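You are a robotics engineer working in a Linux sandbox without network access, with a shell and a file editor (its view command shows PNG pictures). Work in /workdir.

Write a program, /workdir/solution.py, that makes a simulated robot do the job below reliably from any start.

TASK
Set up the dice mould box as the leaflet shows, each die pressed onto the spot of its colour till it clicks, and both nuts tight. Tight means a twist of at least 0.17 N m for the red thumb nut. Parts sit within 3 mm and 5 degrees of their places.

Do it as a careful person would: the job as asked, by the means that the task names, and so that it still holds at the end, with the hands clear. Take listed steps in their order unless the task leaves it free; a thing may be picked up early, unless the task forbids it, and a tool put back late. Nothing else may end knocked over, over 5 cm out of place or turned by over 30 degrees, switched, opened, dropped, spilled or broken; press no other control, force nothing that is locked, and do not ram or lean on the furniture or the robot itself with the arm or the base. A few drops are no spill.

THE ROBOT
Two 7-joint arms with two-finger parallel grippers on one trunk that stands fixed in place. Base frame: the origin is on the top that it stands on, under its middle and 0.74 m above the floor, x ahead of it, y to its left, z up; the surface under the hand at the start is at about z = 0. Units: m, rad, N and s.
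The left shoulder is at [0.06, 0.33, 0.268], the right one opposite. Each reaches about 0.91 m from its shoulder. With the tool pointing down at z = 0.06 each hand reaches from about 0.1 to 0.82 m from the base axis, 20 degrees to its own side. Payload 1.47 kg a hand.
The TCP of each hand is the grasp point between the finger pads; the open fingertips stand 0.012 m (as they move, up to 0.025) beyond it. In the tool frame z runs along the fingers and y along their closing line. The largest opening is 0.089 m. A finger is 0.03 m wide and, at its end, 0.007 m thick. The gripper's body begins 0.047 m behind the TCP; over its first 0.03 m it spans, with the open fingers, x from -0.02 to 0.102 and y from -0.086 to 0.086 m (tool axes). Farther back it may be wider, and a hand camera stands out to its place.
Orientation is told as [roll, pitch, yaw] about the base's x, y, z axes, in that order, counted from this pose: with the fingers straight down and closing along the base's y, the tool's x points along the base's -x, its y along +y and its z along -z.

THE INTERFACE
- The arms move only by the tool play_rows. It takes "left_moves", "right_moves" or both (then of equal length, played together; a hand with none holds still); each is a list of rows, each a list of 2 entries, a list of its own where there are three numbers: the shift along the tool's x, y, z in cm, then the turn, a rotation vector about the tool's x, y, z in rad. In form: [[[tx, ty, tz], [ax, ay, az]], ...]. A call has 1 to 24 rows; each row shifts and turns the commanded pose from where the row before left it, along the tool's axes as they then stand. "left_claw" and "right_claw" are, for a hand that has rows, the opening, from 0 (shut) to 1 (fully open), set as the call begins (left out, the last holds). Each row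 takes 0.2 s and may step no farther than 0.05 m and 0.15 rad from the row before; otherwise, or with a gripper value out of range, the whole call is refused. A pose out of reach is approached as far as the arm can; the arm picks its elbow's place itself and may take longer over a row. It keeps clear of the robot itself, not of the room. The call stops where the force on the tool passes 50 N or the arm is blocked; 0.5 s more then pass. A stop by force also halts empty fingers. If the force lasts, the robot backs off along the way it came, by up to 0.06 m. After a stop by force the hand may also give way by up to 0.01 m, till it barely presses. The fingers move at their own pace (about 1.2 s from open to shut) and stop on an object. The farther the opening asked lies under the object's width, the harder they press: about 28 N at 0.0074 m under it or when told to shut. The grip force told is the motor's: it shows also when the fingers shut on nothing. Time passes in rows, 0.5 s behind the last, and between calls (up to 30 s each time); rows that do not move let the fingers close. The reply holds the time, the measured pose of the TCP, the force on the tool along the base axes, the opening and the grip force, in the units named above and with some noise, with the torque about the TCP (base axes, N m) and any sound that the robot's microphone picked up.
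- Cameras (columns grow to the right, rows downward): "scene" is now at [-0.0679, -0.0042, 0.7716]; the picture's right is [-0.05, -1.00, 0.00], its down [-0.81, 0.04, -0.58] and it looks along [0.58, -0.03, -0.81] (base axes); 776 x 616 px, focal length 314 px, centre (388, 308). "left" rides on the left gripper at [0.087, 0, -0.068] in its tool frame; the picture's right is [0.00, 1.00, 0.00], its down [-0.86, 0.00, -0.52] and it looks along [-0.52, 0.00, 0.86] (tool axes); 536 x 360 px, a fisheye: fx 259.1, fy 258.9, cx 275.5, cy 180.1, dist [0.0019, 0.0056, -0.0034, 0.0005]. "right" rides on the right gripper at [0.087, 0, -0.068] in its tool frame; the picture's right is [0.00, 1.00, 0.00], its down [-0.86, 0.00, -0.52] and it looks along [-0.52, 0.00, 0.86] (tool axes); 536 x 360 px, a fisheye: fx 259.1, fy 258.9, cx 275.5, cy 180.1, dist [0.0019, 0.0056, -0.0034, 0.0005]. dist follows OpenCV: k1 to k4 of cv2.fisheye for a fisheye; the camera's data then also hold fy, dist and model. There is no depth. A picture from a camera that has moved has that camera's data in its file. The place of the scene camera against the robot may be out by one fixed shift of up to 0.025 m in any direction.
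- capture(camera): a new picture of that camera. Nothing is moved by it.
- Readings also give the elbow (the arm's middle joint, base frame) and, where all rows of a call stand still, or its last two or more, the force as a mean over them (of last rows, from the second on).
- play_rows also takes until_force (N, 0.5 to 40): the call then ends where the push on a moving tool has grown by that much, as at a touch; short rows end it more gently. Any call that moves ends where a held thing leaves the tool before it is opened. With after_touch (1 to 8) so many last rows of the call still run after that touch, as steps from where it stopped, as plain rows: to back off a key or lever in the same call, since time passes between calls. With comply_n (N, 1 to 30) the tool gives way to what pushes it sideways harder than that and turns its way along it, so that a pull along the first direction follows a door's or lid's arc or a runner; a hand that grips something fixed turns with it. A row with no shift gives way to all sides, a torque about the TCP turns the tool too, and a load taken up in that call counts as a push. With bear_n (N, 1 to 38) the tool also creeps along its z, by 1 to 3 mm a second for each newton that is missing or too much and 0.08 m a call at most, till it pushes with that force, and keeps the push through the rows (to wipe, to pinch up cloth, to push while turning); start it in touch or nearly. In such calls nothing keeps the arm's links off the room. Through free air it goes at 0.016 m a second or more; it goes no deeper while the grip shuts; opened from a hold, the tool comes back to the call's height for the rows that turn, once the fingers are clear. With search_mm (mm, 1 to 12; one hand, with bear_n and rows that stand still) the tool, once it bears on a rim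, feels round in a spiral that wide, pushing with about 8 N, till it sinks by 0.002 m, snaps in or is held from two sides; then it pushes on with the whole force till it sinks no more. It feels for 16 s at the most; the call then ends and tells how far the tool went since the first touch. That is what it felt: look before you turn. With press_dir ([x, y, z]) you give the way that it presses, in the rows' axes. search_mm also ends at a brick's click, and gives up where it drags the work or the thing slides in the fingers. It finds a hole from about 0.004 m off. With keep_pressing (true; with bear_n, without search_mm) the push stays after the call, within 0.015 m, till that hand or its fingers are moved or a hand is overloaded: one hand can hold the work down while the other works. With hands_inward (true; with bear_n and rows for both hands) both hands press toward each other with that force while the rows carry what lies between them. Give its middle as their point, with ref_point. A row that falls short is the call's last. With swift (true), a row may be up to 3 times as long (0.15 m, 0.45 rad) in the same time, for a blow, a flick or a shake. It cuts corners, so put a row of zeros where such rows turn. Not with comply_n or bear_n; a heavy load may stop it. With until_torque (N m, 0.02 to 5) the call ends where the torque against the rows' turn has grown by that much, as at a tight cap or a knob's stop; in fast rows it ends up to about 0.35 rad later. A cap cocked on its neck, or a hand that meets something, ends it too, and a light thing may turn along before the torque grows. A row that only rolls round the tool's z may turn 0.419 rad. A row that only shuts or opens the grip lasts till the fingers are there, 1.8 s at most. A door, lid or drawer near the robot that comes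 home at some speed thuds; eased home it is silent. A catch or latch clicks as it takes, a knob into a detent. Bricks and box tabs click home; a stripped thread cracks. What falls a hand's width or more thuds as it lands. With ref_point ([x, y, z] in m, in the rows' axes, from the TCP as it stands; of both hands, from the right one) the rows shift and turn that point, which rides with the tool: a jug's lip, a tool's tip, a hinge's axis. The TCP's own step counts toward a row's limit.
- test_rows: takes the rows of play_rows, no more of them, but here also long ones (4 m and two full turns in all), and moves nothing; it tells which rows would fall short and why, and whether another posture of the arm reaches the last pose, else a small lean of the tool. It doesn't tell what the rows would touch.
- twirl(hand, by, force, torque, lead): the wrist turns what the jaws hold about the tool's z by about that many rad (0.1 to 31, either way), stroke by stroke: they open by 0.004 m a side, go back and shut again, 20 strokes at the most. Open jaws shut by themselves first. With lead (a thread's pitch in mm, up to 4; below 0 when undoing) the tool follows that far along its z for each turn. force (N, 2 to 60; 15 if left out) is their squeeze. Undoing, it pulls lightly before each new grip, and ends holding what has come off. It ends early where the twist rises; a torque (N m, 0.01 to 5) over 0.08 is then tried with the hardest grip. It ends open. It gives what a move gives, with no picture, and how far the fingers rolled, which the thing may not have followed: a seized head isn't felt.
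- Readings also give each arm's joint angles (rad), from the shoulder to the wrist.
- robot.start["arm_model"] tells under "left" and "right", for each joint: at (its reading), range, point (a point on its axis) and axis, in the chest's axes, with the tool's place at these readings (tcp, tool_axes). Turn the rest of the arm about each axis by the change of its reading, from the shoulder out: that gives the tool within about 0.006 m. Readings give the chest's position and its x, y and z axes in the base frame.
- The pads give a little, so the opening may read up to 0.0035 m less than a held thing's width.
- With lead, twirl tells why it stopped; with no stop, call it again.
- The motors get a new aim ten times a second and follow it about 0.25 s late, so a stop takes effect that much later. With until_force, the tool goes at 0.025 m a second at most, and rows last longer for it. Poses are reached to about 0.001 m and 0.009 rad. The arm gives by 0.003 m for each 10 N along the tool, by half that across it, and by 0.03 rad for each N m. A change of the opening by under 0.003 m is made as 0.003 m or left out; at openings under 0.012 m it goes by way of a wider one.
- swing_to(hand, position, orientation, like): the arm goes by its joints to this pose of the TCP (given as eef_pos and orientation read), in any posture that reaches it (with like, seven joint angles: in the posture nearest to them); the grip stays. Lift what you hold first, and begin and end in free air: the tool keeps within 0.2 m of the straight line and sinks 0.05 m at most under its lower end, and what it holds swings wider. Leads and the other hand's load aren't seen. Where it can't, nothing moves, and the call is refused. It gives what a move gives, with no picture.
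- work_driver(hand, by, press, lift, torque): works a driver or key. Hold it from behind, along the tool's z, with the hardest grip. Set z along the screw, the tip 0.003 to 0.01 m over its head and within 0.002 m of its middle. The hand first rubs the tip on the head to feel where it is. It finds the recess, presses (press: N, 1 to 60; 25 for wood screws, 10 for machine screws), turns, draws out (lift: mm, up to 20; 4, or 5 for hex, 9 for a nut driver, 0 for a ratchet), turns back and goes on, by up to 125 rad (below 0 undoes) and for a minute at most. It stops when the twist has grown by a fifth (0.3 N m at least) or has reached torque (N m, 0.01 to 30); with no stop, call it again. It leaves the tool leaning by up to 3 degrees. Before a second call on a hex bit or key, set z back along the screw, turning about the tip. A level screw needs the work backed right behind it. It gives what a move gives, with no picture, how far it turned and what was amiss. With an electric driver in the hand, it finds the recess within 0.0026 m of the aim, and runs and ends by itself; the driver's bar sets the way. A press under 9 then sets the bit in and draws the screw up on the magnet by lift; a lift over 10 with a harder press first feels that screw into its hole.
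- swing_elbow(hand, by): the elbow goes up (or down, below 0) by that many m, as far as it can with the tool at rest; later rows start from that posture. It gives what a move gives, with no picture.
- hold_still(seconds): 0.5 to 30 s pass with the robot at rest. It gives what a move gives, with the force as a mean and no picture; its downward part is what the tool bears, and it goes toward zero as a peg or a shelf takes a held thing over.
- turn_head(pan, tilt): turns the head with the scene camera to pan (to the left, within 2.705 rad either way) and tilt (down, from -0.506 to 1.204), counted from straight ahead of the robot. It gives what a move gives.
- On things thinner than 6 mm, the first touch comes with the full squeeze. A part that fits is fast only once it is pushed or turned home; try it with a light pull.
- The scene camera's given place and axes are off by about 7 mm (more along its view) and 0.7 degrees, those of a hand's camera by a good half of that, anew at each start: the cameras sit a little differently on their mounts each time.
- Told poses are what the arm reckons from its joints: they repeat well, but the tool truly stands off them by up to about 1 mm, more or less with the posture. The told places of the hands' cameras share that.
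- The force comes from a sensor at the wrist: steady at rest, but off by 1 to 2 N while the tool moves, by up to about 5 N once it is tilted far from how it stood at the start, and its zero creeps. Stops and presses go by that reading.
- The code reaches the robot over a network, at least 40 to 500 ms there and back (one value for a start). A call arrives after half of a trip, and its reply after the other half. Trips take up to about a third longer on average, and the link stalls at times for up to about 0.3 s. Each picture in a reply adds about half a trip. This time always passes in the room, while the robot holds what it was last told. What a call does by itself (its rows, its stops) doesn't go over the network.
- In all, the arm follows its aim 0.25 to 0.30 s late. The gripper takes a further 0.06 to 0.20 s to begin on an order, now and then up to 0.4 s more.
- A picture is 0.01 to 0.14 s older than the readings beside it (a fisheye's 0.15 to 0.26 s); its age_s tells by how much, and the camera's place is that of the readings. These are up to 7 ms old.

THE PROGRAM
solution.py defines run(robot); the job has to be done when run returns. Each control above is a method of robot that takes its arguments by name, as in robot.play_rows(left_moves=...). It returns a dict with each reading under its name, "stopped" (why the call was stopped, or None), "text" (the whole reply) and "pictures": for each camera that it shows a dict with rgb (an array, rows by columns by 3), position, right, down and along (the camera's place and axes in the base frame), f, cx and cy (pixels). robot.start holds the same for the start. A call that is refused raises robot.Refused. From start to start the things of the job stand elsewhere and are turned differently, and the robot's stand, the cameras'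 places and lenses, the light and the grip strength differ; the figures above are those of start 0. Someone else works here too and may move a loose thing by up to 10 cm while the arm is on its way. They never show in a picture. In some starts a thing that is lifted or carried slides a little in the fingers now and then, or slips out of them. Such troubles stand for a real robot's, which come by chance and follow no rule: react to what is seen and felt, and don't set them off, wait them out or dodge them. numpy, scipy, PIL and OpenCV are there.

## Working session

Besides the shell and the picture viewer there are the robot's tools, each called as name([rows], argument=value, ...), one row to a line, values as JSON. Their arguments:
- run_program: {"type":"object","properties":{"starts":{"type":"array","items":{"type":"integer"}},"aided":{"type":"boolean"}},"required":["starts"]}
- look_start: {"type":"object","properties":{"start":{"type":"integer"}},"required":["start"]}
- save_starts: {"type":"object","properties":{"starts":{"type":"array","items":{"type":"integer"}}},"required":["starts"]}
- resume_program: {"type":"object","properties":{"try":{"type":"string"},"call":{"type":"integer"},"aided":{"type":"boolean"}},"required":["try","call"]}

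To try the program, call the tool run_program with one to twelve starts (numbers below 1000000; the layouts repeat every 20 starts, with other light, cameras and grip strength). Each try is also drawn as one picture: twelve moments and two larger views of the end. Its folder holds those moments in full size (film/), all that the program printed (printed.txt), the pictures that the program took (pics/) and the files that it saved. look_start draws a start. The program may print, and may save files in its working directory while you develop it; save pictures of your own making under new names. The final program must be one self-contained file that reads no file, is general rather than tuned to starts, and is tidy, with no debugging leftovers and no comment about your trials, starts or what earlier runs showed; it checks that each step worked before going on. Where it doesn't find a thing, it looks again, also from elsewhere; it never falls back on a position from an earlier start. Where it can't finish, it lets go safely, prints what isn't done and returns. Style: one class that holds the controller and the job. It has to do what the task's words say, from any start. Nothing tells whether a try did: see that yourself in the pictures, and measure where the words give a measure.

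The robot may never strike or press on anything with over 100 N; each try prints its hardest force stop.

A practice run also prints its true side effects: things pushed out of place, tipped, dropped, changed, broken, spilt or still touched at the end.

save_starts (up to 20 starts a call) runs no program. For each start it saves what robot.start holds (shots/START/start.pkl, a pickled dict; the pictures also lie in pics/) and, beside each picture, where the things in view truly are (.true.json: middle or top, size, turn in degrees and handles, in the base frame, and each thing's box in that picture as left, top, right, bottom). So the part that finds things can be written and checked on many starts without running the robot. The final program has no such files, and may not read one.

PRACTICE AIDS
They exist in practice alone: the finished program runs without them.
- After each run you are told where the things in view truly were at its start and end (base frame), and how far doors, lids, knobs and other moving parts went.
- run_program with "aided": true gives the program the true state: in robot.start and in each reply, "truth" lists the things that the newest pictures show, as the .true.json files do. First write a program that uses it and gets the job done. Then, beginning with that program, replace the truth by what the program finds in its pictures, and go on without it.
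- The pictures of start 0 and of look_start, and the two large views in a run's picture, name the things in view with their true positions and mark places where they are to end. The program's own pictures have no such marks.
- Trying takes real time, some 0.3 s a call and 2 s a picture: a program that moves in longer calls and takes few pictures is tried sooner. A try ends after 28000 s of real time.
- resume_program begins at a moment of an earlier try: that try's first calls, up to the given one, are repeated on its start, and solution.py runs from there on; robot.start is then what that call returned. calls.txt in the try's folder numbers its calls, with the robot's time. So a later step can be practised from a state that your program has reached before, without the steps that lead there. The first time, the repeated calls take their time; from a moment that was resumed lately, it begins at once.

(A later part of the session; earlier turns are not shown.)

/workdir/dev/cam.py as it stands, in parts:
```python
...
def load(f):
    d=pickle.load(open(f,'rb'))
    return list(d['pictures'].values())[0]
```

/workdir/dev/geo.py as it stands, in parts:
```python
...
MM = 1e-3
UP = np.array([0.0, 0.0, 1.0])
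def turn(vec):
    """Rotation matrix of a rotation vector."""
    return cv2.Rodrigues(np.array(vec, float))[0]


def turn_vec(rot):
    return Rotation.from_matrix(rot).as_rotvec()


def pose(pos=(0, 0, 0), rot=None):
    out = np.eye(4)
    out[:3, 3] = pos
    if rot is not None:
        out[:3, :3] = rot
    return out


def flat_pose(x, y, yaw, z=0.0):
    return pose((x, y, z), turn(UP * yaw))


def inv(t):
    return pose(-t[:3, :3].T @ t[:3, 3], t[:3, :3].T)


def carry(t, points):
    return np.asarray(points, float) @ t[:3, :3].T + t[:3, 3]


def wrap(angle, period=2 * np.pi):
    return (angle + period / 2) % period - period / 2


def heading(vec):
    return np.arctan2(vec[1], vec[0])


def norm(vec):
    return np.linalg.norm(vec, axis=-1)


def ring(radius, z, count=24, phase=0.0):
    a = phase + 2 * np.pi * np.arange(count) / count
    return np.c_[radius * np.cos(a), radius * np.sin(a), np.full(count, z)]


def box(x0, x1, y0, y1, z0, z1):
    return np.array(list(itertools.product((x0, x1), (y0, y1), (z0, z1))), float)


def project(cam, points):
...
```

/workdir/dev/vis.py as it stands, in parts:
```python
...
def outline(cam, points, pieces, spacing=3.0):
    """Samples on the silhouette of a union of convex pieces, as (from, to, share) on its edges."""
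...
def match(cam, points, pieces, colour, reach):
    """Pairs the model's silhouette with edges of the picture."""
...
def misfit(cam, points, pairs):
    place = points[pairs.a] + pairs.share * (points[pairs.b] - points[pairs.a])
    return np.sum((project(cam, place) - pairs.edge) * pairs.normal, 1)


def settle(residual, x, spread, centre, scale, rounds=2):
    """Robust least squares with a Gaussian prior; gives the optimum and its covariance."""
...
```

```bash
cd /workdir; cat > dev/parts.py <<'E'
def solid(colour, *pieces):
    """A shape made of convex pieces, each given by its corners in mm."""
    ends = np.cumsum([0] + [len(p) for p in pieces])
    return Bag(colour=colour, points=np.vstack(pieces) * MM,
               pieces=[np.arange(a, b) for a, b in zip(ends[:-1], ends[1:])])


def die_shape(colour, fold, height, rings, pinch, width):
    """A die on its foot. rings: (radius, share of the height, phase in degrees) of the head's corners."""
    head = [ring(r, 14.5 + share * height, fold, np.radians(phase)) for r, share, phase in rings]
    head = np.vstack(head + [[[0, 0, 14.5], [0, 0, 14.5 + height]]])
    shape = solid(colour, head, np.vstack([ring(8.7, 0), ring(8.7, 9), ring(2.9, 14, 8)]),
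                  np.vstack([ring(2.9, 14, 8), ring(2.9, 17.5, 8)]))
    shape.fold, shape.height, shape.width = fold, (14.5 + height) * MM, width * MM
    shape.waist = shape.height if colour == "red" else (14.5 + height / 2) * MM
    shape.pinch = np.radians(pinch)
    return shape


TEN_SIDED = (5, 23.0, [(11.4, 0.447, 0), (11.4, 0.553, 36)], 18, 21.7)
SHAPES = {
    "red": die_shape("red", 3, 16.7, [(11.6, 1, 0)], 0, 17.3),
    "orange": die_shape("orange", 3, 27.4, [(12.85, 1 / 3, 0), (12.85, 2 / 3, 60)], 30, 22.6),
    "yellow": die_shape("yellow", 4, 24.0, [(11.9, 0.5, 0)], 45, 17.0),
    "green": die_shape("green", *TEN_SIDED),
    "pink": die_shape("pink", *TEN_SIDED),
    "blue": die_shape("blue", 3, 23.0, [(7.66, 0.127, 0), (10.83, 1 / 3, 37.8), (10.83, 1 / 3, -37.8),
                                        (10.83, 2 / 3, 22.2), (10.83, 2 / 3, -22.2 + 120), (7.66, 0.873, 60)], 30, 21.5),
    "purple": die_shape("purple", 5, 25.0, [(11.0, 0.276, 0), (11.0, 0.724, 36)], 18, 21.3),
    "post": solid("black", box(-9.9, 9.9, -9.9, 9.9, 0, 56.6)),
    "long wall": solid("teal", box(-69, 69, -2, 2, 0, 50)),
    "short wall": solid("teal", box(-39, 39, -2, 2, 0, 50)),
    "frame": solid("teal", box(-86, 86, 37.5, 56, 0, 10), box(-86, 86, -56, -37.5, 0, 10),
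                   *[np.vstack([box(s * 67, s * 86, -56, 56, 0, 10), box(s * 86, s * 116, -11, 11, 0, 10)])
                     for s in (1, -1)]),
    "nut": solid("red", np.vstack([ring(12.6, 0), ring(12.6, 12.5)])),
}

# The mould base: places in its own axes, from the middle of its underside.
BASE_TOP = 14.1 * MM
SPOTS = {"green": (48, 18), "yellow": (16, 18), "orange": (-16, 18), "red": (-48, 18),
         "purple": (34, -16), "blue": (0, -16), "pink": (-34, -16)}
SPOT_SHAPES = {colour: solid(colour, ring(13, BASE_TOP / MM, 32) + [x, y, 0]) for colour, (x, y) in SPOTS.items()}
E
cat > dev/ctl.py <<'E'
HANDS = ("left", "right")
OTHER = {"left": "right", "right": "left"}
DOWN = np.diag([-1.0, 1.0, -1.0])
FULL_OPEN = 0.089
FINGER_TIP = 0.022


def tool_down(pos, yaw):
    return pose(pos, turn(UP * yaw) @ DOWN)


class Ctl:
    def __init__(self, robot):
        self.robot = robot
        self.now = robot.start
        self.arms = {}
        for hand in HANDS:
            model = {k: np.array(v, float) for k, v in robot.start["arm_model"][hand].items()}
            chest = pose(self.now["chest position"], np.array(self.now["chest axes"]).T)
            self.arms[hand] = Bag(
                zero=model["at"], limits=model["range"], points=carry(chest, model["point"]),
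                axes=model["axis"] @ chest[:3, :3].T, tool=chest @ pose(model["tcp"], model["tool_axes"].T),
                aim=self.tool(hand), eye=np.zeros(7), opening=FULL_OPEN, load=None)

    # ------------------------------------------------------------------ readings

    def tool(self, hand):
        rot = Rotation.from_euler("xyz", self.now[hand + "_orientation"]).as_matrix() @ DOWN
        return pose(self.now[hand + "_eef_pos"], rot)

    def joints(self, hand):
        return np.array(self.now[hand + "_joint angles"])

    def width(self, hand):
        return self.now[hand + "_grip_width"]

    def force(self, hand):
        return np.array(self.now.get(hand + "_mean force", self.now[hand + "_wrist_force"]))

    # ------------------------------------------------------------------ kinematics

    def forward(self, hand, q):
        """Tool pose at these joint angles, with each joint's point and axis."""
        arm = self.arms[hand]
        rot, shift, points, axes = np.eye(3), np.zeros(3), [], []
        for point, axis, angle in zip(arm.points, arm.axes, q - arm.zero):
            points.append(rot @ point + shift)
            axes.append(rot @ axis)
            rot = rot @ turn(axis * angle)
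            shift = points[-1] - rot @ point
        return pose(shift, rot) @ arm.tool, np.array(points), np.array(axes)

    def posture(self, hand, target):
        """Joint angles, elbow up, that reach a tool pose with room to spare; None if there are none."""
        arm = self.arms[hand]
        wrist = target[:3, 3] - 0.247 * target[:3, 2] - arm.points[0]
        if not 0.1 < norm(wrist) < 0.73:
            return None
        q = np.array([heading(wrist) * np.sign(arm.axes[0, 2]), 0.2, 0, 1.7, 0, 1.3, 0])
        tool, _, axes = self.forward(hand, q)
        twist = tool[:3, :3].T @ target[:3, :3]
        q[6] = np.arctan2(twist[1, 0] - twist[0, 1], twist[0, 0] + twist[1, 1]) * np.sign(axes[6] @ tool[:3, 2])
        free = [0, 1, 3, 4, 5, 6]
        for _ in range(25):
            tool, points, axes = self.forward(hand, q)
            error = np.r_[target[:3, 3] - tool[:3, 3], 0.3 * cv2.Rodrigues(target[:3, :3] @ tool[:3, :3].T)[0][:, 0]]
            if norm(error) < 3e-4:
                q[6] = wrap(q[6])
                inside = (q > arm.limits[:, 0] + 0.12).all() and (q < arm.limits[:, 1] - 0.12).all()
                return q if inside and q[3] > 0.72 and q[5] > 0.15 else None
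            jac = np.c_[np.cross(axes, tool[:3, 3] - points), 0.3 * axes][free].T
            step = jac.T @ np.linalg.solve(jac @ jac.T + 1e-4 * np.eye(6), error)
            q[free] += step / max(1, abs(step).max() / 0.5)
        return None

    # ------------------------------------------------------------------ motion

    def play(self, hand, poses, opening=None, **options):
        """Plays one row for each pose; gives the reason if the robot stopped early."""
        arm = self.arms[hand]
        if opening is not None:
            arm.opening = opening
            options[hand + "_claw"] = float(np.clip(opening / FULL_OPEN, 0, 1))
        for first in range(0, len(poses), 24):
            rows = []
            for target in poses[first:first + 24]:
                step = inv(arm.aim) @ target
                rows.append([(step[:3, 3] * 100).tolist(), turn_vec(step[:3, :3]).tolist()])
                arm.aim = target
            self.now = self.robot.play_rows(**{hand + "_moves": rows}, **options)
            if self.now["stopped"] or "bear_n" in options:
                arm.aim = self.tool(hand)
            if self.now["stopped"]:
                return self.now["stopped"]
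        return None

    @staticmethod
    def line(start, end, step=0.03, swing=0.12):
        """Poses along the straight way, eased at both ends."""
        rot = turn_vec(start[:3, :3].T @ end[:3, :3])
        shift = end[:3, 3] - start[:3, 3]
        count = int(np.ceil(1.25 * max(norm(shift) / step, norm(rot) / swing, 1e-3)))
        share = np.arange(1, count + 1) / count
        share = 0.5 * share + 0.5 * share ** 2 * (3 - 2 * share)
        return [pose(start[:3, 3] + s * shift, start[:3, :3] @ turn(s * rot)) for s in share]

    def move(self, hand, target, step=0.03, **options):
        return self.play(hand, self.line(self.arms[hand].aim, target, step), **options)

    def shift(self, hand, by, step=0.03, **options):
        return self.move(hand, pose(by) @ self.arms[hand].aim, step, **options)

    def grip(self, hand, opening):
        self.play(hand, [self.arms[hand].aim], opening)

    def trim(self, hand, target, within=0.3 * MM):
        """Nudges the aim till the measured pose is at the target."""
        for _ in range(4):
            tool, aim = self.tool(hand), self.arms[hand].aim
            off, rot = target[:3, 3] - tool[:3, 3], turn_vec(target[:3, :3] @ tool[:3, :3].T)
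            if norm(off * [1, 1, 0.5]) < within and norm(rot) < 0.008:
                break
            self.move(hand, pose(aim[:3, 3] + 0.8 * off, turn(0.6 * rot) @ aim[:3, :3]))

    def swing(self, hand, target, q):
        orientation = Rotation.from_matrix(target[:3, :3] @ DOWN).as_euler("xyz")
        self.now = self.robot.swing_to(hand=hand, position=target[:3, 3].tolist(),
                                       orientation=orientation.tolist(), like=q.tolist())
        self.arms[hand].aim = self.tool(hand) if self.now["stopped"] else target

    def sweep(self, hand, start, q0, end, q1, step=0.04):
        """Poses along a straight line, turned the way that the joints go from q0 to q1."""
        ends = [turn_vec(self.forward(hand, q)[0][:3, :3].T @ t[:3, :3]) for q, t in ((q0, start), (q1, end))]

        def at(s):
            rot = self.forward(hand, q0 + s * (q1 - q0))[0][:3, :3] @ turn((1 - s) * ends[0] + s * ends[1])
            return pose(start[:3, 3] + s * (end[:3, 3] - start[:3, 3]), rot)

        probe = [at(s) for s in np.linspace(0, 1, 9)]
        rate = max(norm(turn_vec(a[:3, :3].T @ b[:3, :3])) for a, b in zip(probe, probe[1:])) * 8
        count = int(np.ceil(1.25 * max(norm(end[:3, 3] - start[:3, 3]) / step, rate / 0.14, 1e-3)))
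        share = np.arange(1, count + 1) / count
        return [at(s) for s in 0.5 * share + 0.5 * share ** 2 * (3 - 2 * share)]

    # ------------------------------------------------------------------ pictures

    def camera(self, name, data):
        rgb = data["rgb"].astype(np.float32) / 255
        told = pose(data["position"], np.array([data["right"], data["down"], data["along"]]).T)
        clear = np.zeros(rgb.shape[:2], np.float32)
        clear[4:-4, 4:-4] = 1
        cam = Bag(name=name, told=told, lens=np.array([data["f"], data.get("fy", data["f"])]),
                  centre=np.array([data["cx"], data["cy"]]), dist=data.get("dist"), rgb=rgb,
                  hsv=cv2.cvtColor(rgb, cv2.COLOR_RGB2HSV), masks={}, clear=clear)
        if name in self.arms:
            cam.tool = self.tool(name)
        return self.mounted(cam, self.arms[name].eye if name in self.arms else np.zeros(7))

    @staticmethod
    def mounted(cam, eye):
        """The camera with its mount corrected by a shift, a turn and a zoom."""
        return Bag(**{**vars(cam), "pose": cam.told @ pose(eye[:3], turn(eye[3:6])), "focal": cam.lens * (1 + eye[6])})

    def look(self, name):
        return self.camera(name, self.robot.capture(camera=name)["pictures"][name])

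    def fit(self, cam, shapes, place, start, spread, reaches=(6, 3, 2)):
        """Fits place(x), the pose of some shapes, to their silhouettes; scores the share that agrees."""
        x = centre = np.array(start, float)
        spread = np.array(spread, float)
        for reach in reaches:
            pairs = [match(cam, carry(place(x), s.points), s.pieces, s.colour, reach) for s in shapes]

            def residual(x):
                at = place(x)
                return np.concatenate([misfit(cam, carry(at, s.points), p) for s, p in zip(shapes, pairs)])

            x, cov = settle(residual, x, spread, centre, reach / 3)
        error = residual(x)
        visible = sum(p.visible for p in pairs)
        return Bag(x=x, pose=place(x), pairs=pairs, cov=cov, hits=int((abs(error) < 1).sum()),
                   score=np.exp(-(error / 0.9) ** 2).sum() / max(visible, 0.4 * sum(p.count for p in pairs)))

    def fit_near(self, cam, shapes, guess, spread, reaches=(6, 3, 2)):
        """Fits a pose near a guess; spread: how far it may shift along and turn about the guess's axes."""
        return self.fit(cam, shapes, lambda x: guess @ pose(x[:3], turn(x[3:])), np.zeros(6), spread, reaches)

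    @staticmethod
    def lying(shape, x, y, yaw, roll, floor=0.0):
        """Pose of a die that rests on its foot's rim and its head."""
        head = shape.points[shape.pieces[0]] @ turn(UP * roll).T
        head = head[head[:, 2] > 15 * MM]
        rim = 9 * MM if (head[:, 0] < 8.7 * MM).all() else 0.0
        pitch = -np.arctan2(head[:, 0] - 8.7 * MM, head[:, 2] - rim).max()
        rot = turn(UP * yaw) @ turn([0, np.pi / 2 + pitch, 0])
        middle = rot @ [0, 0, 19 * MM]
        lowest = (rot @ [8.7 * MM, 0, rim])[2]
        return pose([x - middle[0], y - middle[1], floor - lowest], rot @ turn(UP * roll))
E
cat > dev/dbg.py <<'E'
import pickle
np.set_printoptions(precision=2,suppress=True,linewidth=200)
CAL0={'left':np.array([-3.22,1.81,-2.08,-4.96,-0.71,-0.11,-4.23])*1e-3,'right':np.array([-3.05,-4.88,5.47,-1.21,6.52,-2.89,-1.53])*1e-3}
class X(Ctl):
    def __init__(s,robot):
        super().__init__(robot)
        for h in HANDS: s.arms[h].eye=CAL0[h]
        s.base=flat_pose(.52575,.00941,np.radians(-149.755))@pose([0,-.001,0])
    def go(s,h,T,**k):
        q=s.posture(h,T); assert q is not None,T
        r=s.play(h,s.sweep(h,s.arms[h].aim,s.joints(h),T,q),**k)
        if r: print('STOP',r)
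    def home(s,h):
        T=tool_down([.35,.53 if h=='left' else -.53,.25],(np.pi+.6) if h=='left' else (np.pi-.6)); s.swing(h,T,s.posture(h,T))
    def best(s,h,Ts):
        o=[(abs(q[6]),i) for i,T in enumerate(Ts) for q in [s.posture(h,T)] if q is not None]
        return Ts[min(o)[1]]
    def say(s,tag,h):
        n=s.now;extra={k:v for k,v in n.items() if k not in ('text','pictures','truth','time_s','stopped') and not k.startswith(('left_','right_','chest','head')) and 'allow' not in k}
        print(f"{tag} t={n['time_s']} p={s.tool(h)[:3,3]*1e3} F={s.force(h)} M={n[h+'_ft_torque']} w={s.width(h)*1e3:.1f} g={n[h+'_gripper_force']} stop={n['stopped']} {extra}")
    def show(s,name,cam,shapes=(),T=None):
        im=(cv2.resize(cam.rgb**.8,None,fx=2,fy=2,interpolation=cv2.INTER_CUBIC).clip(0,1)*255).astype('uint8')
        for sh in shapes:
            P=carry(T,sh.points);a,b,t=outline(cam,P,sh.pieces,3.)
            for p in project(cam,P[a]+t*(P[b]-P[a]))*2+.5: cv2.circle(im,(int(round(p[0])),int(round(p[1]))),1,(0,255,255),-1)
        cv2.imwrite(name+'.png',im[...,::-1])
E
cat > dev/e1.py <<'E'
def run(robot):
    s=X(robot);h='left'
    s.home('right');s.home('left')
    posts=[(.364,.166,78),(.541,.184,-93),(.338,.214,29),(.596,.255,-12)]
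    offs=[(0,0),(0.7,0),(1.0,-1.0),(0,2.0)]
    S=SHAPES['post']
    for i,((x,y,a),(sx,sy)) in enumerate(zip(posts,[(1,1),(-1,1),(1,-1),(-1,-1)])):
        P=flat_pose(x,y,np.radians(a))
        G=s.best(h,[P@tool_down([0,0,.057],k*np.pi/2) for k in range(4)]);g=inv(P)@G
        s.go(h,pose([0,0,.09])@G,opening=.04)
        c=s.look(h);f=s.fit_near(c,[S],P,[.01,.01,1e-5,1e-5,1e-5,.3],(10,5,3,2));print('post',f.x*1e3,f.score);P=f.pose
        s.move(h,P@g);s.say('at',h);s.grip(h,0);s.say('grip',h)
        c=s.look(h);f=s.fit_near(c,[S],P,[.002,.002,1e-5,1e-5,1e-5,.05]);print('ingrip',f.x*1e3,f.score);s.show(f'p{i}',c,[S],f.pose)
        hold=inv(s.tool(h))@f.pose;print('hold',hold[:3,3]*1e3)
        s.shift(h,[0,0,.1]);s.say('lift',h)
        seat=s.base@pose([sx*.075,sy*.045,BASE_TOP])@pose(np.r_[offs[i],0]*1e-3)
        T=s.best(h,[seat@flat_pose(0,0,k*np.pi/2)@inv(hold) for k in range(4)])
        s.go(h,pose([0,0,.085])@T);s.move(h,pose([0,0,.003])@T);s.trim(h,pose([0,0,.003])@T)
        print('target',T[:3,3]*1e3);s.say('hover',h)
        c=s.look(h);f=s.fit_near(c,list(SPOT_SHAPES.values()),s.base,[.002,.002,1e-5,1e-5,1e-5,.02]);print('base',f.x*1e3,f.score)
        s.shift(h,[0,0,-.013],step=.002,until_force=4);s.say('down',h)
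        if s.tool(h)[2,3]>T[2,3]-.004:
            s.play(h,[s.arms[h].aim]*2,bear_n=10,search_mm=3);s.say('search',h)
        s.grip(h,.03);s.say('open',h);s.shift(h,[0,0,.09])
        c=s.look(h);s.show(f'q{i}',c)
    s.home('left');robot.capture(camera='scene')
E
cat > dev/mk.sh <<'E'
#!/bin/sh
cd /workdir; cat dev/geo.py dev/vis.py dev/parts.py dev/ctl.py dev/dbg.py dev/e1.py > solution.py
E
chmod +x dev/mk.sh; dev/mk.sh; python3 - <<'E'
import pickle,time
exec(open('/workdir/solution.py').read())
r=Bag(start=pickle.load(open('/workdir/shots/0/start.pkl','rb')));s=X(r)
for h in HANDS:
    t=time.time();print(s.posture(h,tool_down([.5,.1,.2],2.66)),time.time()-t, s.forward(h,s.joints(h))[0][:3,3]*1e3)
E
```

```text
[ 0.48  0.11  0.    1.99 -0.    1.04 -0.  ] 0.0011203289031982422 [429.43 172.46 265.58]
[ 0.77  0.52  0.    1.41 -0.    1.21  1.26] 0.0008902549743652344 [ 549.45 -330.18  265.62]
```

run_program(starts=[0])

```text
start 0: the program ran to its end; ended at 89 s after 73 calls; force stops 0; side effects: none; picture: runs/010_start0/film.png
truly, at the start (base frame, m): mould base middle [0.526, 0.01, 0.044], turned -150.0 degrees; grooved post middle [0.364, 0.166, 0.029], turned 78.0 degrees; grooved post middle [0.596, 0.255, 0.029], turned -12.0 degrees; grooved post middle [0.338, 0.214, 0.029], turned 29.0 degrees; grooved post middle [0.541, 0.184, 0.029], turned -93.0 degrees; long acrylic wall middle [0.433, 0.275, 0.03], turned 89.0 degrees; long acrylic wall middle [0.489, 0.274, 0.03], turned 89.0 degrees; short acrylic wall middle [0.436, 0.41, 0.03], turned 89.0 degrees; short acrylic wall middle [0.492, 0.409, 0.03], turned 89.0 degrees; clamp frame middle [0.435, -0.3, 0.005], turned 88.0 degrees; red four-sided die middle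 [0.336, -0.128, 0.006], turned 6.0 degrees; orange six-sided die middle [0.613, -0.339, 0.01], turned -174.0 degrees; yellow eight-sided die middle [0.528, -0.232, 0.009], turned 177.0 degrees; green ten-sided die middle [0.664, -0.368, 0.01], turned -130.0 degrees; pink percentile die middle [0.552, -0.325, 0.01], turned -15.0 degrees; blue twelve-sided die middle [0.566, -0.173, 0.01], turned 177.0 degrees
truly, at the end (base frame, m): mould base middle [0.526, 0.01, 0.044], turned -150.0 degrees; grooved post middle [0.366, -0.004, 0.017], turned 108.0 degrees; grooved post middle [0.568, 0.087, 0.036], turned -60.0 degrees; grooved post middle [0.322, 0.187, 0.01], turned 6.0 degrees; grooved post middle [0.613, 0.009, 0.036], turned -151.0 degrees; long acrylic wall middle [0.433, 0.275, 0.03], turned 89.0 degrees; long acrylic wall middle [0.489, 0.274, 0.03], turned 89.0 degrees; short acrylic wall middle [0.436, 0.41, 0.03], turned 89.0 degrees; short acrylic wall middle [0.492, 0.409, 0.03], turned 89.0 degrees; clamp frame middle [0.435, -0.3, 0.005], turned 88.0 degrees; red four-sided die middle [0.336, -0.128, 0.006], turned 6.0 degrees; orange six-sided die middle [0.613, -0.339, 0.01], turned -174.0 degrees; yellow eight-sided die middle [0.528, -0.232, 0.009], turned 177.0 degrees; green ten-sided die middle [0.664, -0.368, 0.01], turned -130.0 degrees; pink percentile die middle [0.552, -0.325, 0.01], turned -15.0 degrees; blue twelve-sided die middle [0.566, -0.173, 0.01], turned 177.0 degrees
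ip t=52.1 p=[335.5 213.2  57.4] F=[-0.15  0.05  0.15] M=[0.0, -0.03, 0.01] w=20.2 g=27.9 stop=None {}
ingrip [ -1.95   0.1   -0.     0.    -0.   -11.29] 0.3188747085821876
hold [-0.34 -0.49 57.4 ]
lift t=53.7 p=[334.9 213.5 153.7] F=[-0.4 -0.2  0.1] M=[0.03, -0.05, 0.0] w=0.0 g=21.3 stop=stopped in row 5 (left hand): the held thing left the tool; the commanded pose is now the measured one {'stopped in row 5 (left hand)': 'the held thing left the tool; the commanded pose is now the measured one'}
target [436.45  11.28  71.5 ]
hover t=60.4 p=[436.   11.4  74.1] F=[-0.1  0.   0. ] M=[0.01, -0.01, 0.01] w=0.0 g=21.3 stop=None {}
base [ 0.16  0.15 -0.   -0.   -0.   -0.38] 0.9476736644922338
down t=62.9 p=[436.6  11.6  62.1] F=[ 0.  -0.2  0. ] M=[0.03, -0.01, 0.01] w=0.0 g=21.3 stop=None {}
open t=64.3 p=[436.5  11.6  62. ] F=[-0.03 -0.13  0.04] M=[0.03, 0.01, 0.01] w=29.9 g=0.1 stop=None {}
post [ 0.42 -0.65 -0.    0.    0.   -3.81] 0.764524516690332
at t=70.0 p=[595.7 253.6  57. ] F=[-0.1 -0.3  0. ] M=[0.04, -0.03, 0.01] w=40.0 g=0.1 stop=None {}
grip t=71.3 p=[596.  254.7  56.9] F=[-0.09  0.03 -0.07] M=[0.02, -0.04, 0.0] w=20.2 g=28.0 stop=None {}
ingrip [ 0.29  0.35 -0.    0.    0.    8.54] 0.3401041938479874
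hold [ 0.64  0.01 56.9 ]
lift t=73.0 p=[596.2 254.3 157.7] F=[-0.1 -0.3 -0.5] M=[0.06, -0.01, -0.01] w=20.2 g=28.1 stop=None {}
target [568.06  85.76  71.  ]
hover t=79.6 p=[567.7  86.1  74.9] F=[-0.1 -0.1 -0.6] M=[0.01, -0.02, 0.0] w=20.2 g=28.0 stop=None {}
base [-0.11  0.21  0.   -0.   -0.    2.14] 0.9667524396999103
down t=81.5 p=[568.2  86.4  70.6] F=[-0.8  0.6  0. ] M=[0.04, -0.02, 0.01] w=20.2 g=27.9 stop=stopped in row 6 (left hand): the force on the tool changed by as much as was asked; the commanded pose now lies on the row's line, as far along as the tool got {'stopped in row 6 (left hand)': "the force on the tool changed by as much as was asked; the commanded pose now lies on the row's line, as far along as the tool got"}
search t=84.5 p=[567.8  87.4  63.7] F=[-2.28  0.97  5.92] M=[0.0, -0.01, 0.01] w=20.2 g=27.8 stop=stopped in row 2 (left hand): it sank and bears again, or is held from two sides; the commanded pose is now the measured one {'the left tool went since the first touch': [-0.0007, 0.0008, -0.0064], 'stopped in row 2 (left hand)': 'it sank and bears again, or is held from two sides; the commanded pose is now the measured one'}
open t=85.5 p=[567.8  87.4  63.6] F=[-0.19 -0.02  0.17] M=[0.0, -0.03, 0.01] w=29.5 g=0.0 stop=None {}
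```

```bash
cd /workdir; cat $(ls -d runs/* | tail -1)/printed.txt | head -24 | cut -c1-420
```

```text
post [-0.77  0.32 -0.    0.    0.    4.72] 0.772220738170798
at t=11.6 p=[363.7 165.3  57.2] F=[-0.1 -0.1  0. ] M=[0.01, -0.02, 0.0] w=40.3 g=0.1 stop=None {}
grip t=13.0 p=[363.6 165.1  57. ] F=[-0.13 -0.04  0.19] M=[0.02, 0.02, 0.0] w=20.2 g=28.3 stop=None {}
ingrip [-0.58  0.93 -0.    0.   -0.    3.35] 0.25944350826082235
hold [-0.76  0.45 57.  ]
lift t=14.7 p=[363.3 165.  157.2] F=[-0.1  0.  -0.5] M=[0.0, -0.02, 0.0] w=20.2 g=27.4 stop=None {}
STOP stopped in row 10 (left hand): the held thing left the tool; the commanded pose is now the measured one
target [483.98 -67.09  71.1 ]
hover t=21.6 p=[484.2 -67.2  73.9] F=[0.  0.  0.3] M=[-0.01, -0.01, -0.01] w=0.0 g=20.7 stop=None {}
base [ 0.14  0.35  0.   -0.   -0.   -1.49] 0.9581447438763587
down t=24.1 p=[483.5 -66.6  61.8] F=[-0.3 -0.2  0.4] M=[0.03, -0.04, -0.01] w=0.0 g=20.6 stop=None {}
open t=25.4 p=[483.3 -66.7  61.8] F=[-0.19 -0.11  0.2 ] M=[0.03, 0.0, -0.01] w=29.9 g=0.0 stop=None {}
post [-0.68 -0.61 -0.   -0.    0.   -2.64] 0.7244467536538262
at t=31.0 p=[540.2 184.5  56.9] F=[ 0.  -0.2  0.2] M=[0.02, -0.02, 0.0] w=40.0 g=0.0 stop=None {}
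grip t=32.3 p=[540.1 184.4  56.7] F=[-0.06 -0.01  0.19] M=[0.0, -0.02, 0.0] w=20.2 g=28.2 stop=None {}
ingrip [ 0.77 -0.46 -0.   -0.   -0.   23.74] 0.3138452892298092
hold [-0.03  0.39 56.7 ]
lift t=34.0 p=[539.6 184.4 157. ] F=[ 0.   0.1 -0.5] M=[-0.01, -0.01, 0.0] w=20.2 g=27.9 stop=None {}
target [612.56   8.91  70.8 ]
hover t=41.0 p=[612.2   8.8  74.1] F=[-0.1  0.  -0.5] M=[0.0, -0.02, 0.0] w=20.2 g=28.0 stop=None {}
base [ 0.4   0.24  0.   -0.   -0.   -0.93] 0.7583284378098517
down t=43.7 p=[612.9   9.1  63.7] F=[0.9 0.5 0.7] M=[0.04, -0.03, 0.02] w=20.2 g=28.1 stop=stopped in row 9 (left hand): the force on the tool changed by as much as was asked; the commanded pose now lies on the row's line, as far along as the tool got {'stopped in row 9 (left hand)': "the force on the tool changed by as much as was asked; the commanded pose now lies on the row's line, as far along as the tool got"}
open t=44.8 p=[612.    9.   63.6] F=[ 0.19 -0.03  0.24] M=[0.02, -0.03, 0.0] w=30.2 g=0.0 stop=None {}
post [-0.42  0.79 -0.    0.    0.   -6.58] 0.7774284133691305
```

```bash
cd /workdir; ls; ls dev tmp runs; cat dev/mk.sh; cat dev/geo.py dev/vis.py
```

```text
dev
pics
runs
shots
solution.py
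start0
tmp
dev:
base.py
cam.py
ctl.py
dbg.py
dv.py
e1.py
geo.py
mk.sh
parts.py
vis.py

runs:
002_start1
003_start18
004_start0
005_start0
006_start0
007_start0
008_start0
009_start0
010_start0

tmp:
a.png
b.png
ba.py
ba0.pkl
col.py
f2.py
fitdice.py
leaf.py
m0.png
m10.png
mont.py
stat.py
sw.py
sw2.py
v.py
#!/bin/sh
cd /workdir; cat dev/geo.py dev/vis.py dev/parts.py dev/ctl.py dev/dbg.py dev/e1.py > solution.py
import itertools
from types import SimpleNamespace as Bag

import cv2
import numpy as np
from scipy.ndimage import binary_fill_holes
from scipy.spatial.transform import Rotation

MM = 1e-3
UP = np.array([0.0, 0.0, 1.0])


def turn(vec):
    """Rotation matrix of a rotation vector."""
    return cv2.Rodrigues(np.array(vec, float))[0]


def turn_vec(rot):
    return Rotation.from_matrix(rot).as_rotvec()


def pose(pos=(0, 0, 0), rot=None):
    out = np.eye(4)
    out[:3, 3] = pos
    if rot is not None:
        out[:3, :3] = rot
    return out


def flat_pose(x, y, yaw, z=0.0):
    return pose((x, y, z), turn(UP * yaw))


def inv(t):
    return pose(-t[:3, :3].T @ t[:3, 3], t[:3, :3].T)


def carry(t, points):
    return np.asarray(points, float) @ t[:3, :3].T + t[:3, 3]


def wrap(angle, period=2 * np.pi):
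    return (angle + period / 2) % period - period / 2


def heading(vec):
    return np.arctan2(vec[1], vec[0])


def norm(vec):
    return np.linalg.norm(vec, axis=-1)


def ring(radius, z, count=24, phase=0.0):
    a = phase + 2 * np.pi * np.arange(count) / count
    return np.c_[radius * np.cos(a), radius * np.sin(a), np.full(count, z)]


def box(x0, x1, y0, y1, z0, z1):
    return np.array(list(itertools.product((x0, x1), (y0, y1), (z0, z1))), float)


def project(cam, points):
    q = (np.asarray(points, float) - cam.pose[:3, 3]) @ cam.pose[:3, :3]
    if cam.dist is None:
        scale = 1 / np.maximum(q[..., 2], 1e-3)
    else:
        r = np.maximum(np.hypot(q[..., 0], q[..., 1]), 1e-9)
        t = np.arctan2(r, q[..., 2])
        scale = t * np.polyval(np.r_[cam.dist[::-1], 1], t * t) / r
    return q[..., :2] * scale[..., None] * cam.focal + cam.centre


def rays(cam, pixels):
    xy = (np.asarray(pixels, float) - cam.centre) / cam.focal
    if cam.dist is None:
        d = np.concatenate([xy, np.ones_like(xy[..., :1])], -1)
    else:
        seen = t = np.maximum(norm(xy), 1e-9)[..., None]
        for _ in range(3):
            t = seen / np.polyval(np.r_[cam.dist[::-1], 1], t * t)
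        d = np.concatenate([xy * np.sin(t) / seen, np.cos(t)], -1)
    return d @ cam.pose[:3, :3].T


def on_plane(cam, pixels, z):
    d = rays(cam, pixels)
    return cam.pose[:3, 3] + d * ((z - cam.pose[2, 3]) / np.minimum(d[..., 2:], -1e-3))


def sample(image, pixels):
    pixels = pixels.astype(np.float32)
    return cv2.remap(image, pixels[..., 0], pixels[..., 1], cv2.INTER_LINEAR)
# Hue range in degrees and least saturation of each colour.
COLOURS = {
    "red": (-12, 10, 0.58), "orange": (11, 30, 0.66), "yellow": (36, 62, 0.66),
    "green": (85, 158, 0.38), "teal": (163, 205, 0.30), "blue": (207, 243, 0.42),
    "purple": (247, 295, 0.35), "pink": (-50, -6, 0.22),
}


def colour_mask(cam, colour):
    """Pixels of a colour (1.0 or 0.0), worked out once a picture."""
    if colour not in cam.masks:
        hue, sat, val = np.moveaxis(cam.hsv, -1, 0)
        if colour == "black":
            mask = val < 0.21
        else:
            low, high, least = COLOURS[colour]
            mask = ((hue - low) % 360 <= high - low) & (sat > least) & (val > 0.1)
            if colour == "pink":
                mask &= sat < 0.62
        cam.masks[colour] = mask.astype(np.float32)
    return cam.masks[colour]


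def outline(cam, points, pieces, spacing=3.0):
    """Samples on the silhouette of a union of convex pieces, as (from, to, share) on its edges."""
    view = points - cam.pose[:3, 3]
    axis = view.mean(0) / norm(view.mean(0))
    side = np.cross(cam.pose[:3, 1], axis)
    flat = view @ np.c_[side, np.cross(axis, side)] / (view @ axis)[:, None] * cam.focal[0]
    hulls = [p[cv2.convexHull(flat[p].astype(np.float32), returnPoints=False)[:, 0]] for p in pieces]
    found = []
    for k, hull in enumerate(hulls):
        after = np.roll(hull, -1)
        ends = np.r_[0, np.cumsum(norm(flat[after] - flat[hull]))]
        along = np.arange(spacing / 2, ends[-1], spacing)
        edge = np.searchsorted(ends, along, side="right") - 1
        share = (along - ends[edge]) / np.diff(ends)[edge]
        a, b = hull[edge], after[edge]
        at = flat[a] + share[:, None] * (flat[b] - flat[a])
        step = flat[b] - flat[a]
        at += 1.5 * np.c_[step[:, 1], -step[:, 0]] / norm(step)[:, None]
        free = np.ones(len(at), bool)
        for other in hulls[:k] + hulls[k + 1:]:
            e = flat[np.roll(other, -1)] - flat[other]
            d = at[:, None] - flat[other]
            free &= ~(e[:, 0] * d[..., 1] - e[:, 1] * d[..., 0] > 0).all(1)
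        found.append(np.c_[a, b, share][free])
    found = np.vstack(found)
    return found[:, 0].astype(int), found[:, 1].astype(int), found[:, 2:]


def find_edges(cam, mask, at, normal, reach):
    """How far along each normal the picture steps from the part to its background."""
    t = np.arange(-reach - 3, reach + 3.01, 0.5)
    line = at[:, None] + t[:, None] * normal[:, None]
    total = np.cumsum(sample(mask, line), 1)
    drop = (2 * total[:, 6:-6] - total[:, 1:-11] - total[:, 11:-1]) / 5
    best = np.argmax(drop - 0.25 * abs(t[6:-6]) / reach, 1)
    rows = np.arange(len(at))
    good = drop[rows, best] > 0.55
    rgb = sample(cam.rgb, line)[rows[:, None], best[:, None] + np.arange(2, 12)]
    inner, outer = rgb[:, :2].mean(1), rgb[:, -2:].mean(1)
    gap = inner - outer
    blend = np.einsum("ijk,ik->ij", rgb[:, 2:-2] - outer[:, None], gap) / (norm(gap)[:, None] ** 2 + 1e-6)
    offset = t[best + 4] - 0.25 + 0.5 * blend.clip(0, 1).sum(1)
    return offset, good & (norm(gap) > 0.06), outer


def match(cam, points, pieces, colour, reach):
    """Pairs the model's silhouette with edges of the picture."""
    a, b, share = outline(cam, points, pieces)
    place = points[a] + share * (points[b] - points[a])
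    at = project(cam, place)
    step = project(cam, place + 1e-3 * (points[b] - points[a])) - at
    normal = np.c_[step[:, 1], -step[:, 0]] / np.maximum(norm(step), 1e-12)[:, None]
    offset, good, outer = find_edges(cam, colour_mask(cam, colour), at, normal, reach)
    visible = sample(cam.clear, at[None])[0] > 0.99
    good &= visible
    return Bag(a=a[good], b=b[good], share=share[good], normal=normal[good],
               edge=(at + offset[:, None] * normal)[good], visible=int(visible.sum()), count=len(at))


def misfit(cam, points, pairs):
    place = points[pairs.a] + pairs.share * (points[pairs.b] - points[pairs.a])
    return np.sum((project(cam, place) - pairs.edge) * pairs.normal, 1)


def settle(residual, x, spread, centre, scale, rounds=2):
    """Robust least squares with a Gaussian prior; gives the optimum and its covariance."""
    for _ in range(rounds):
        r = residual(x)
        jac = np.array([(residual(x + 1e-6 * e) - r) / 1e-6 for e in np.eye(len(x))]).T
        weight = 1 / (1 + (r / scale) ** 2) ** 2 / scale ** 2
        normal = jac.T @ (jac * weight[:, None]) + np.diag(spread ** -2.0)
        x = x - np.linalg.solve(normal, jac.T @ (weight * r) + (x - centre) / spread ** 2)
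    return x, np.linalg.inv(normal)
```

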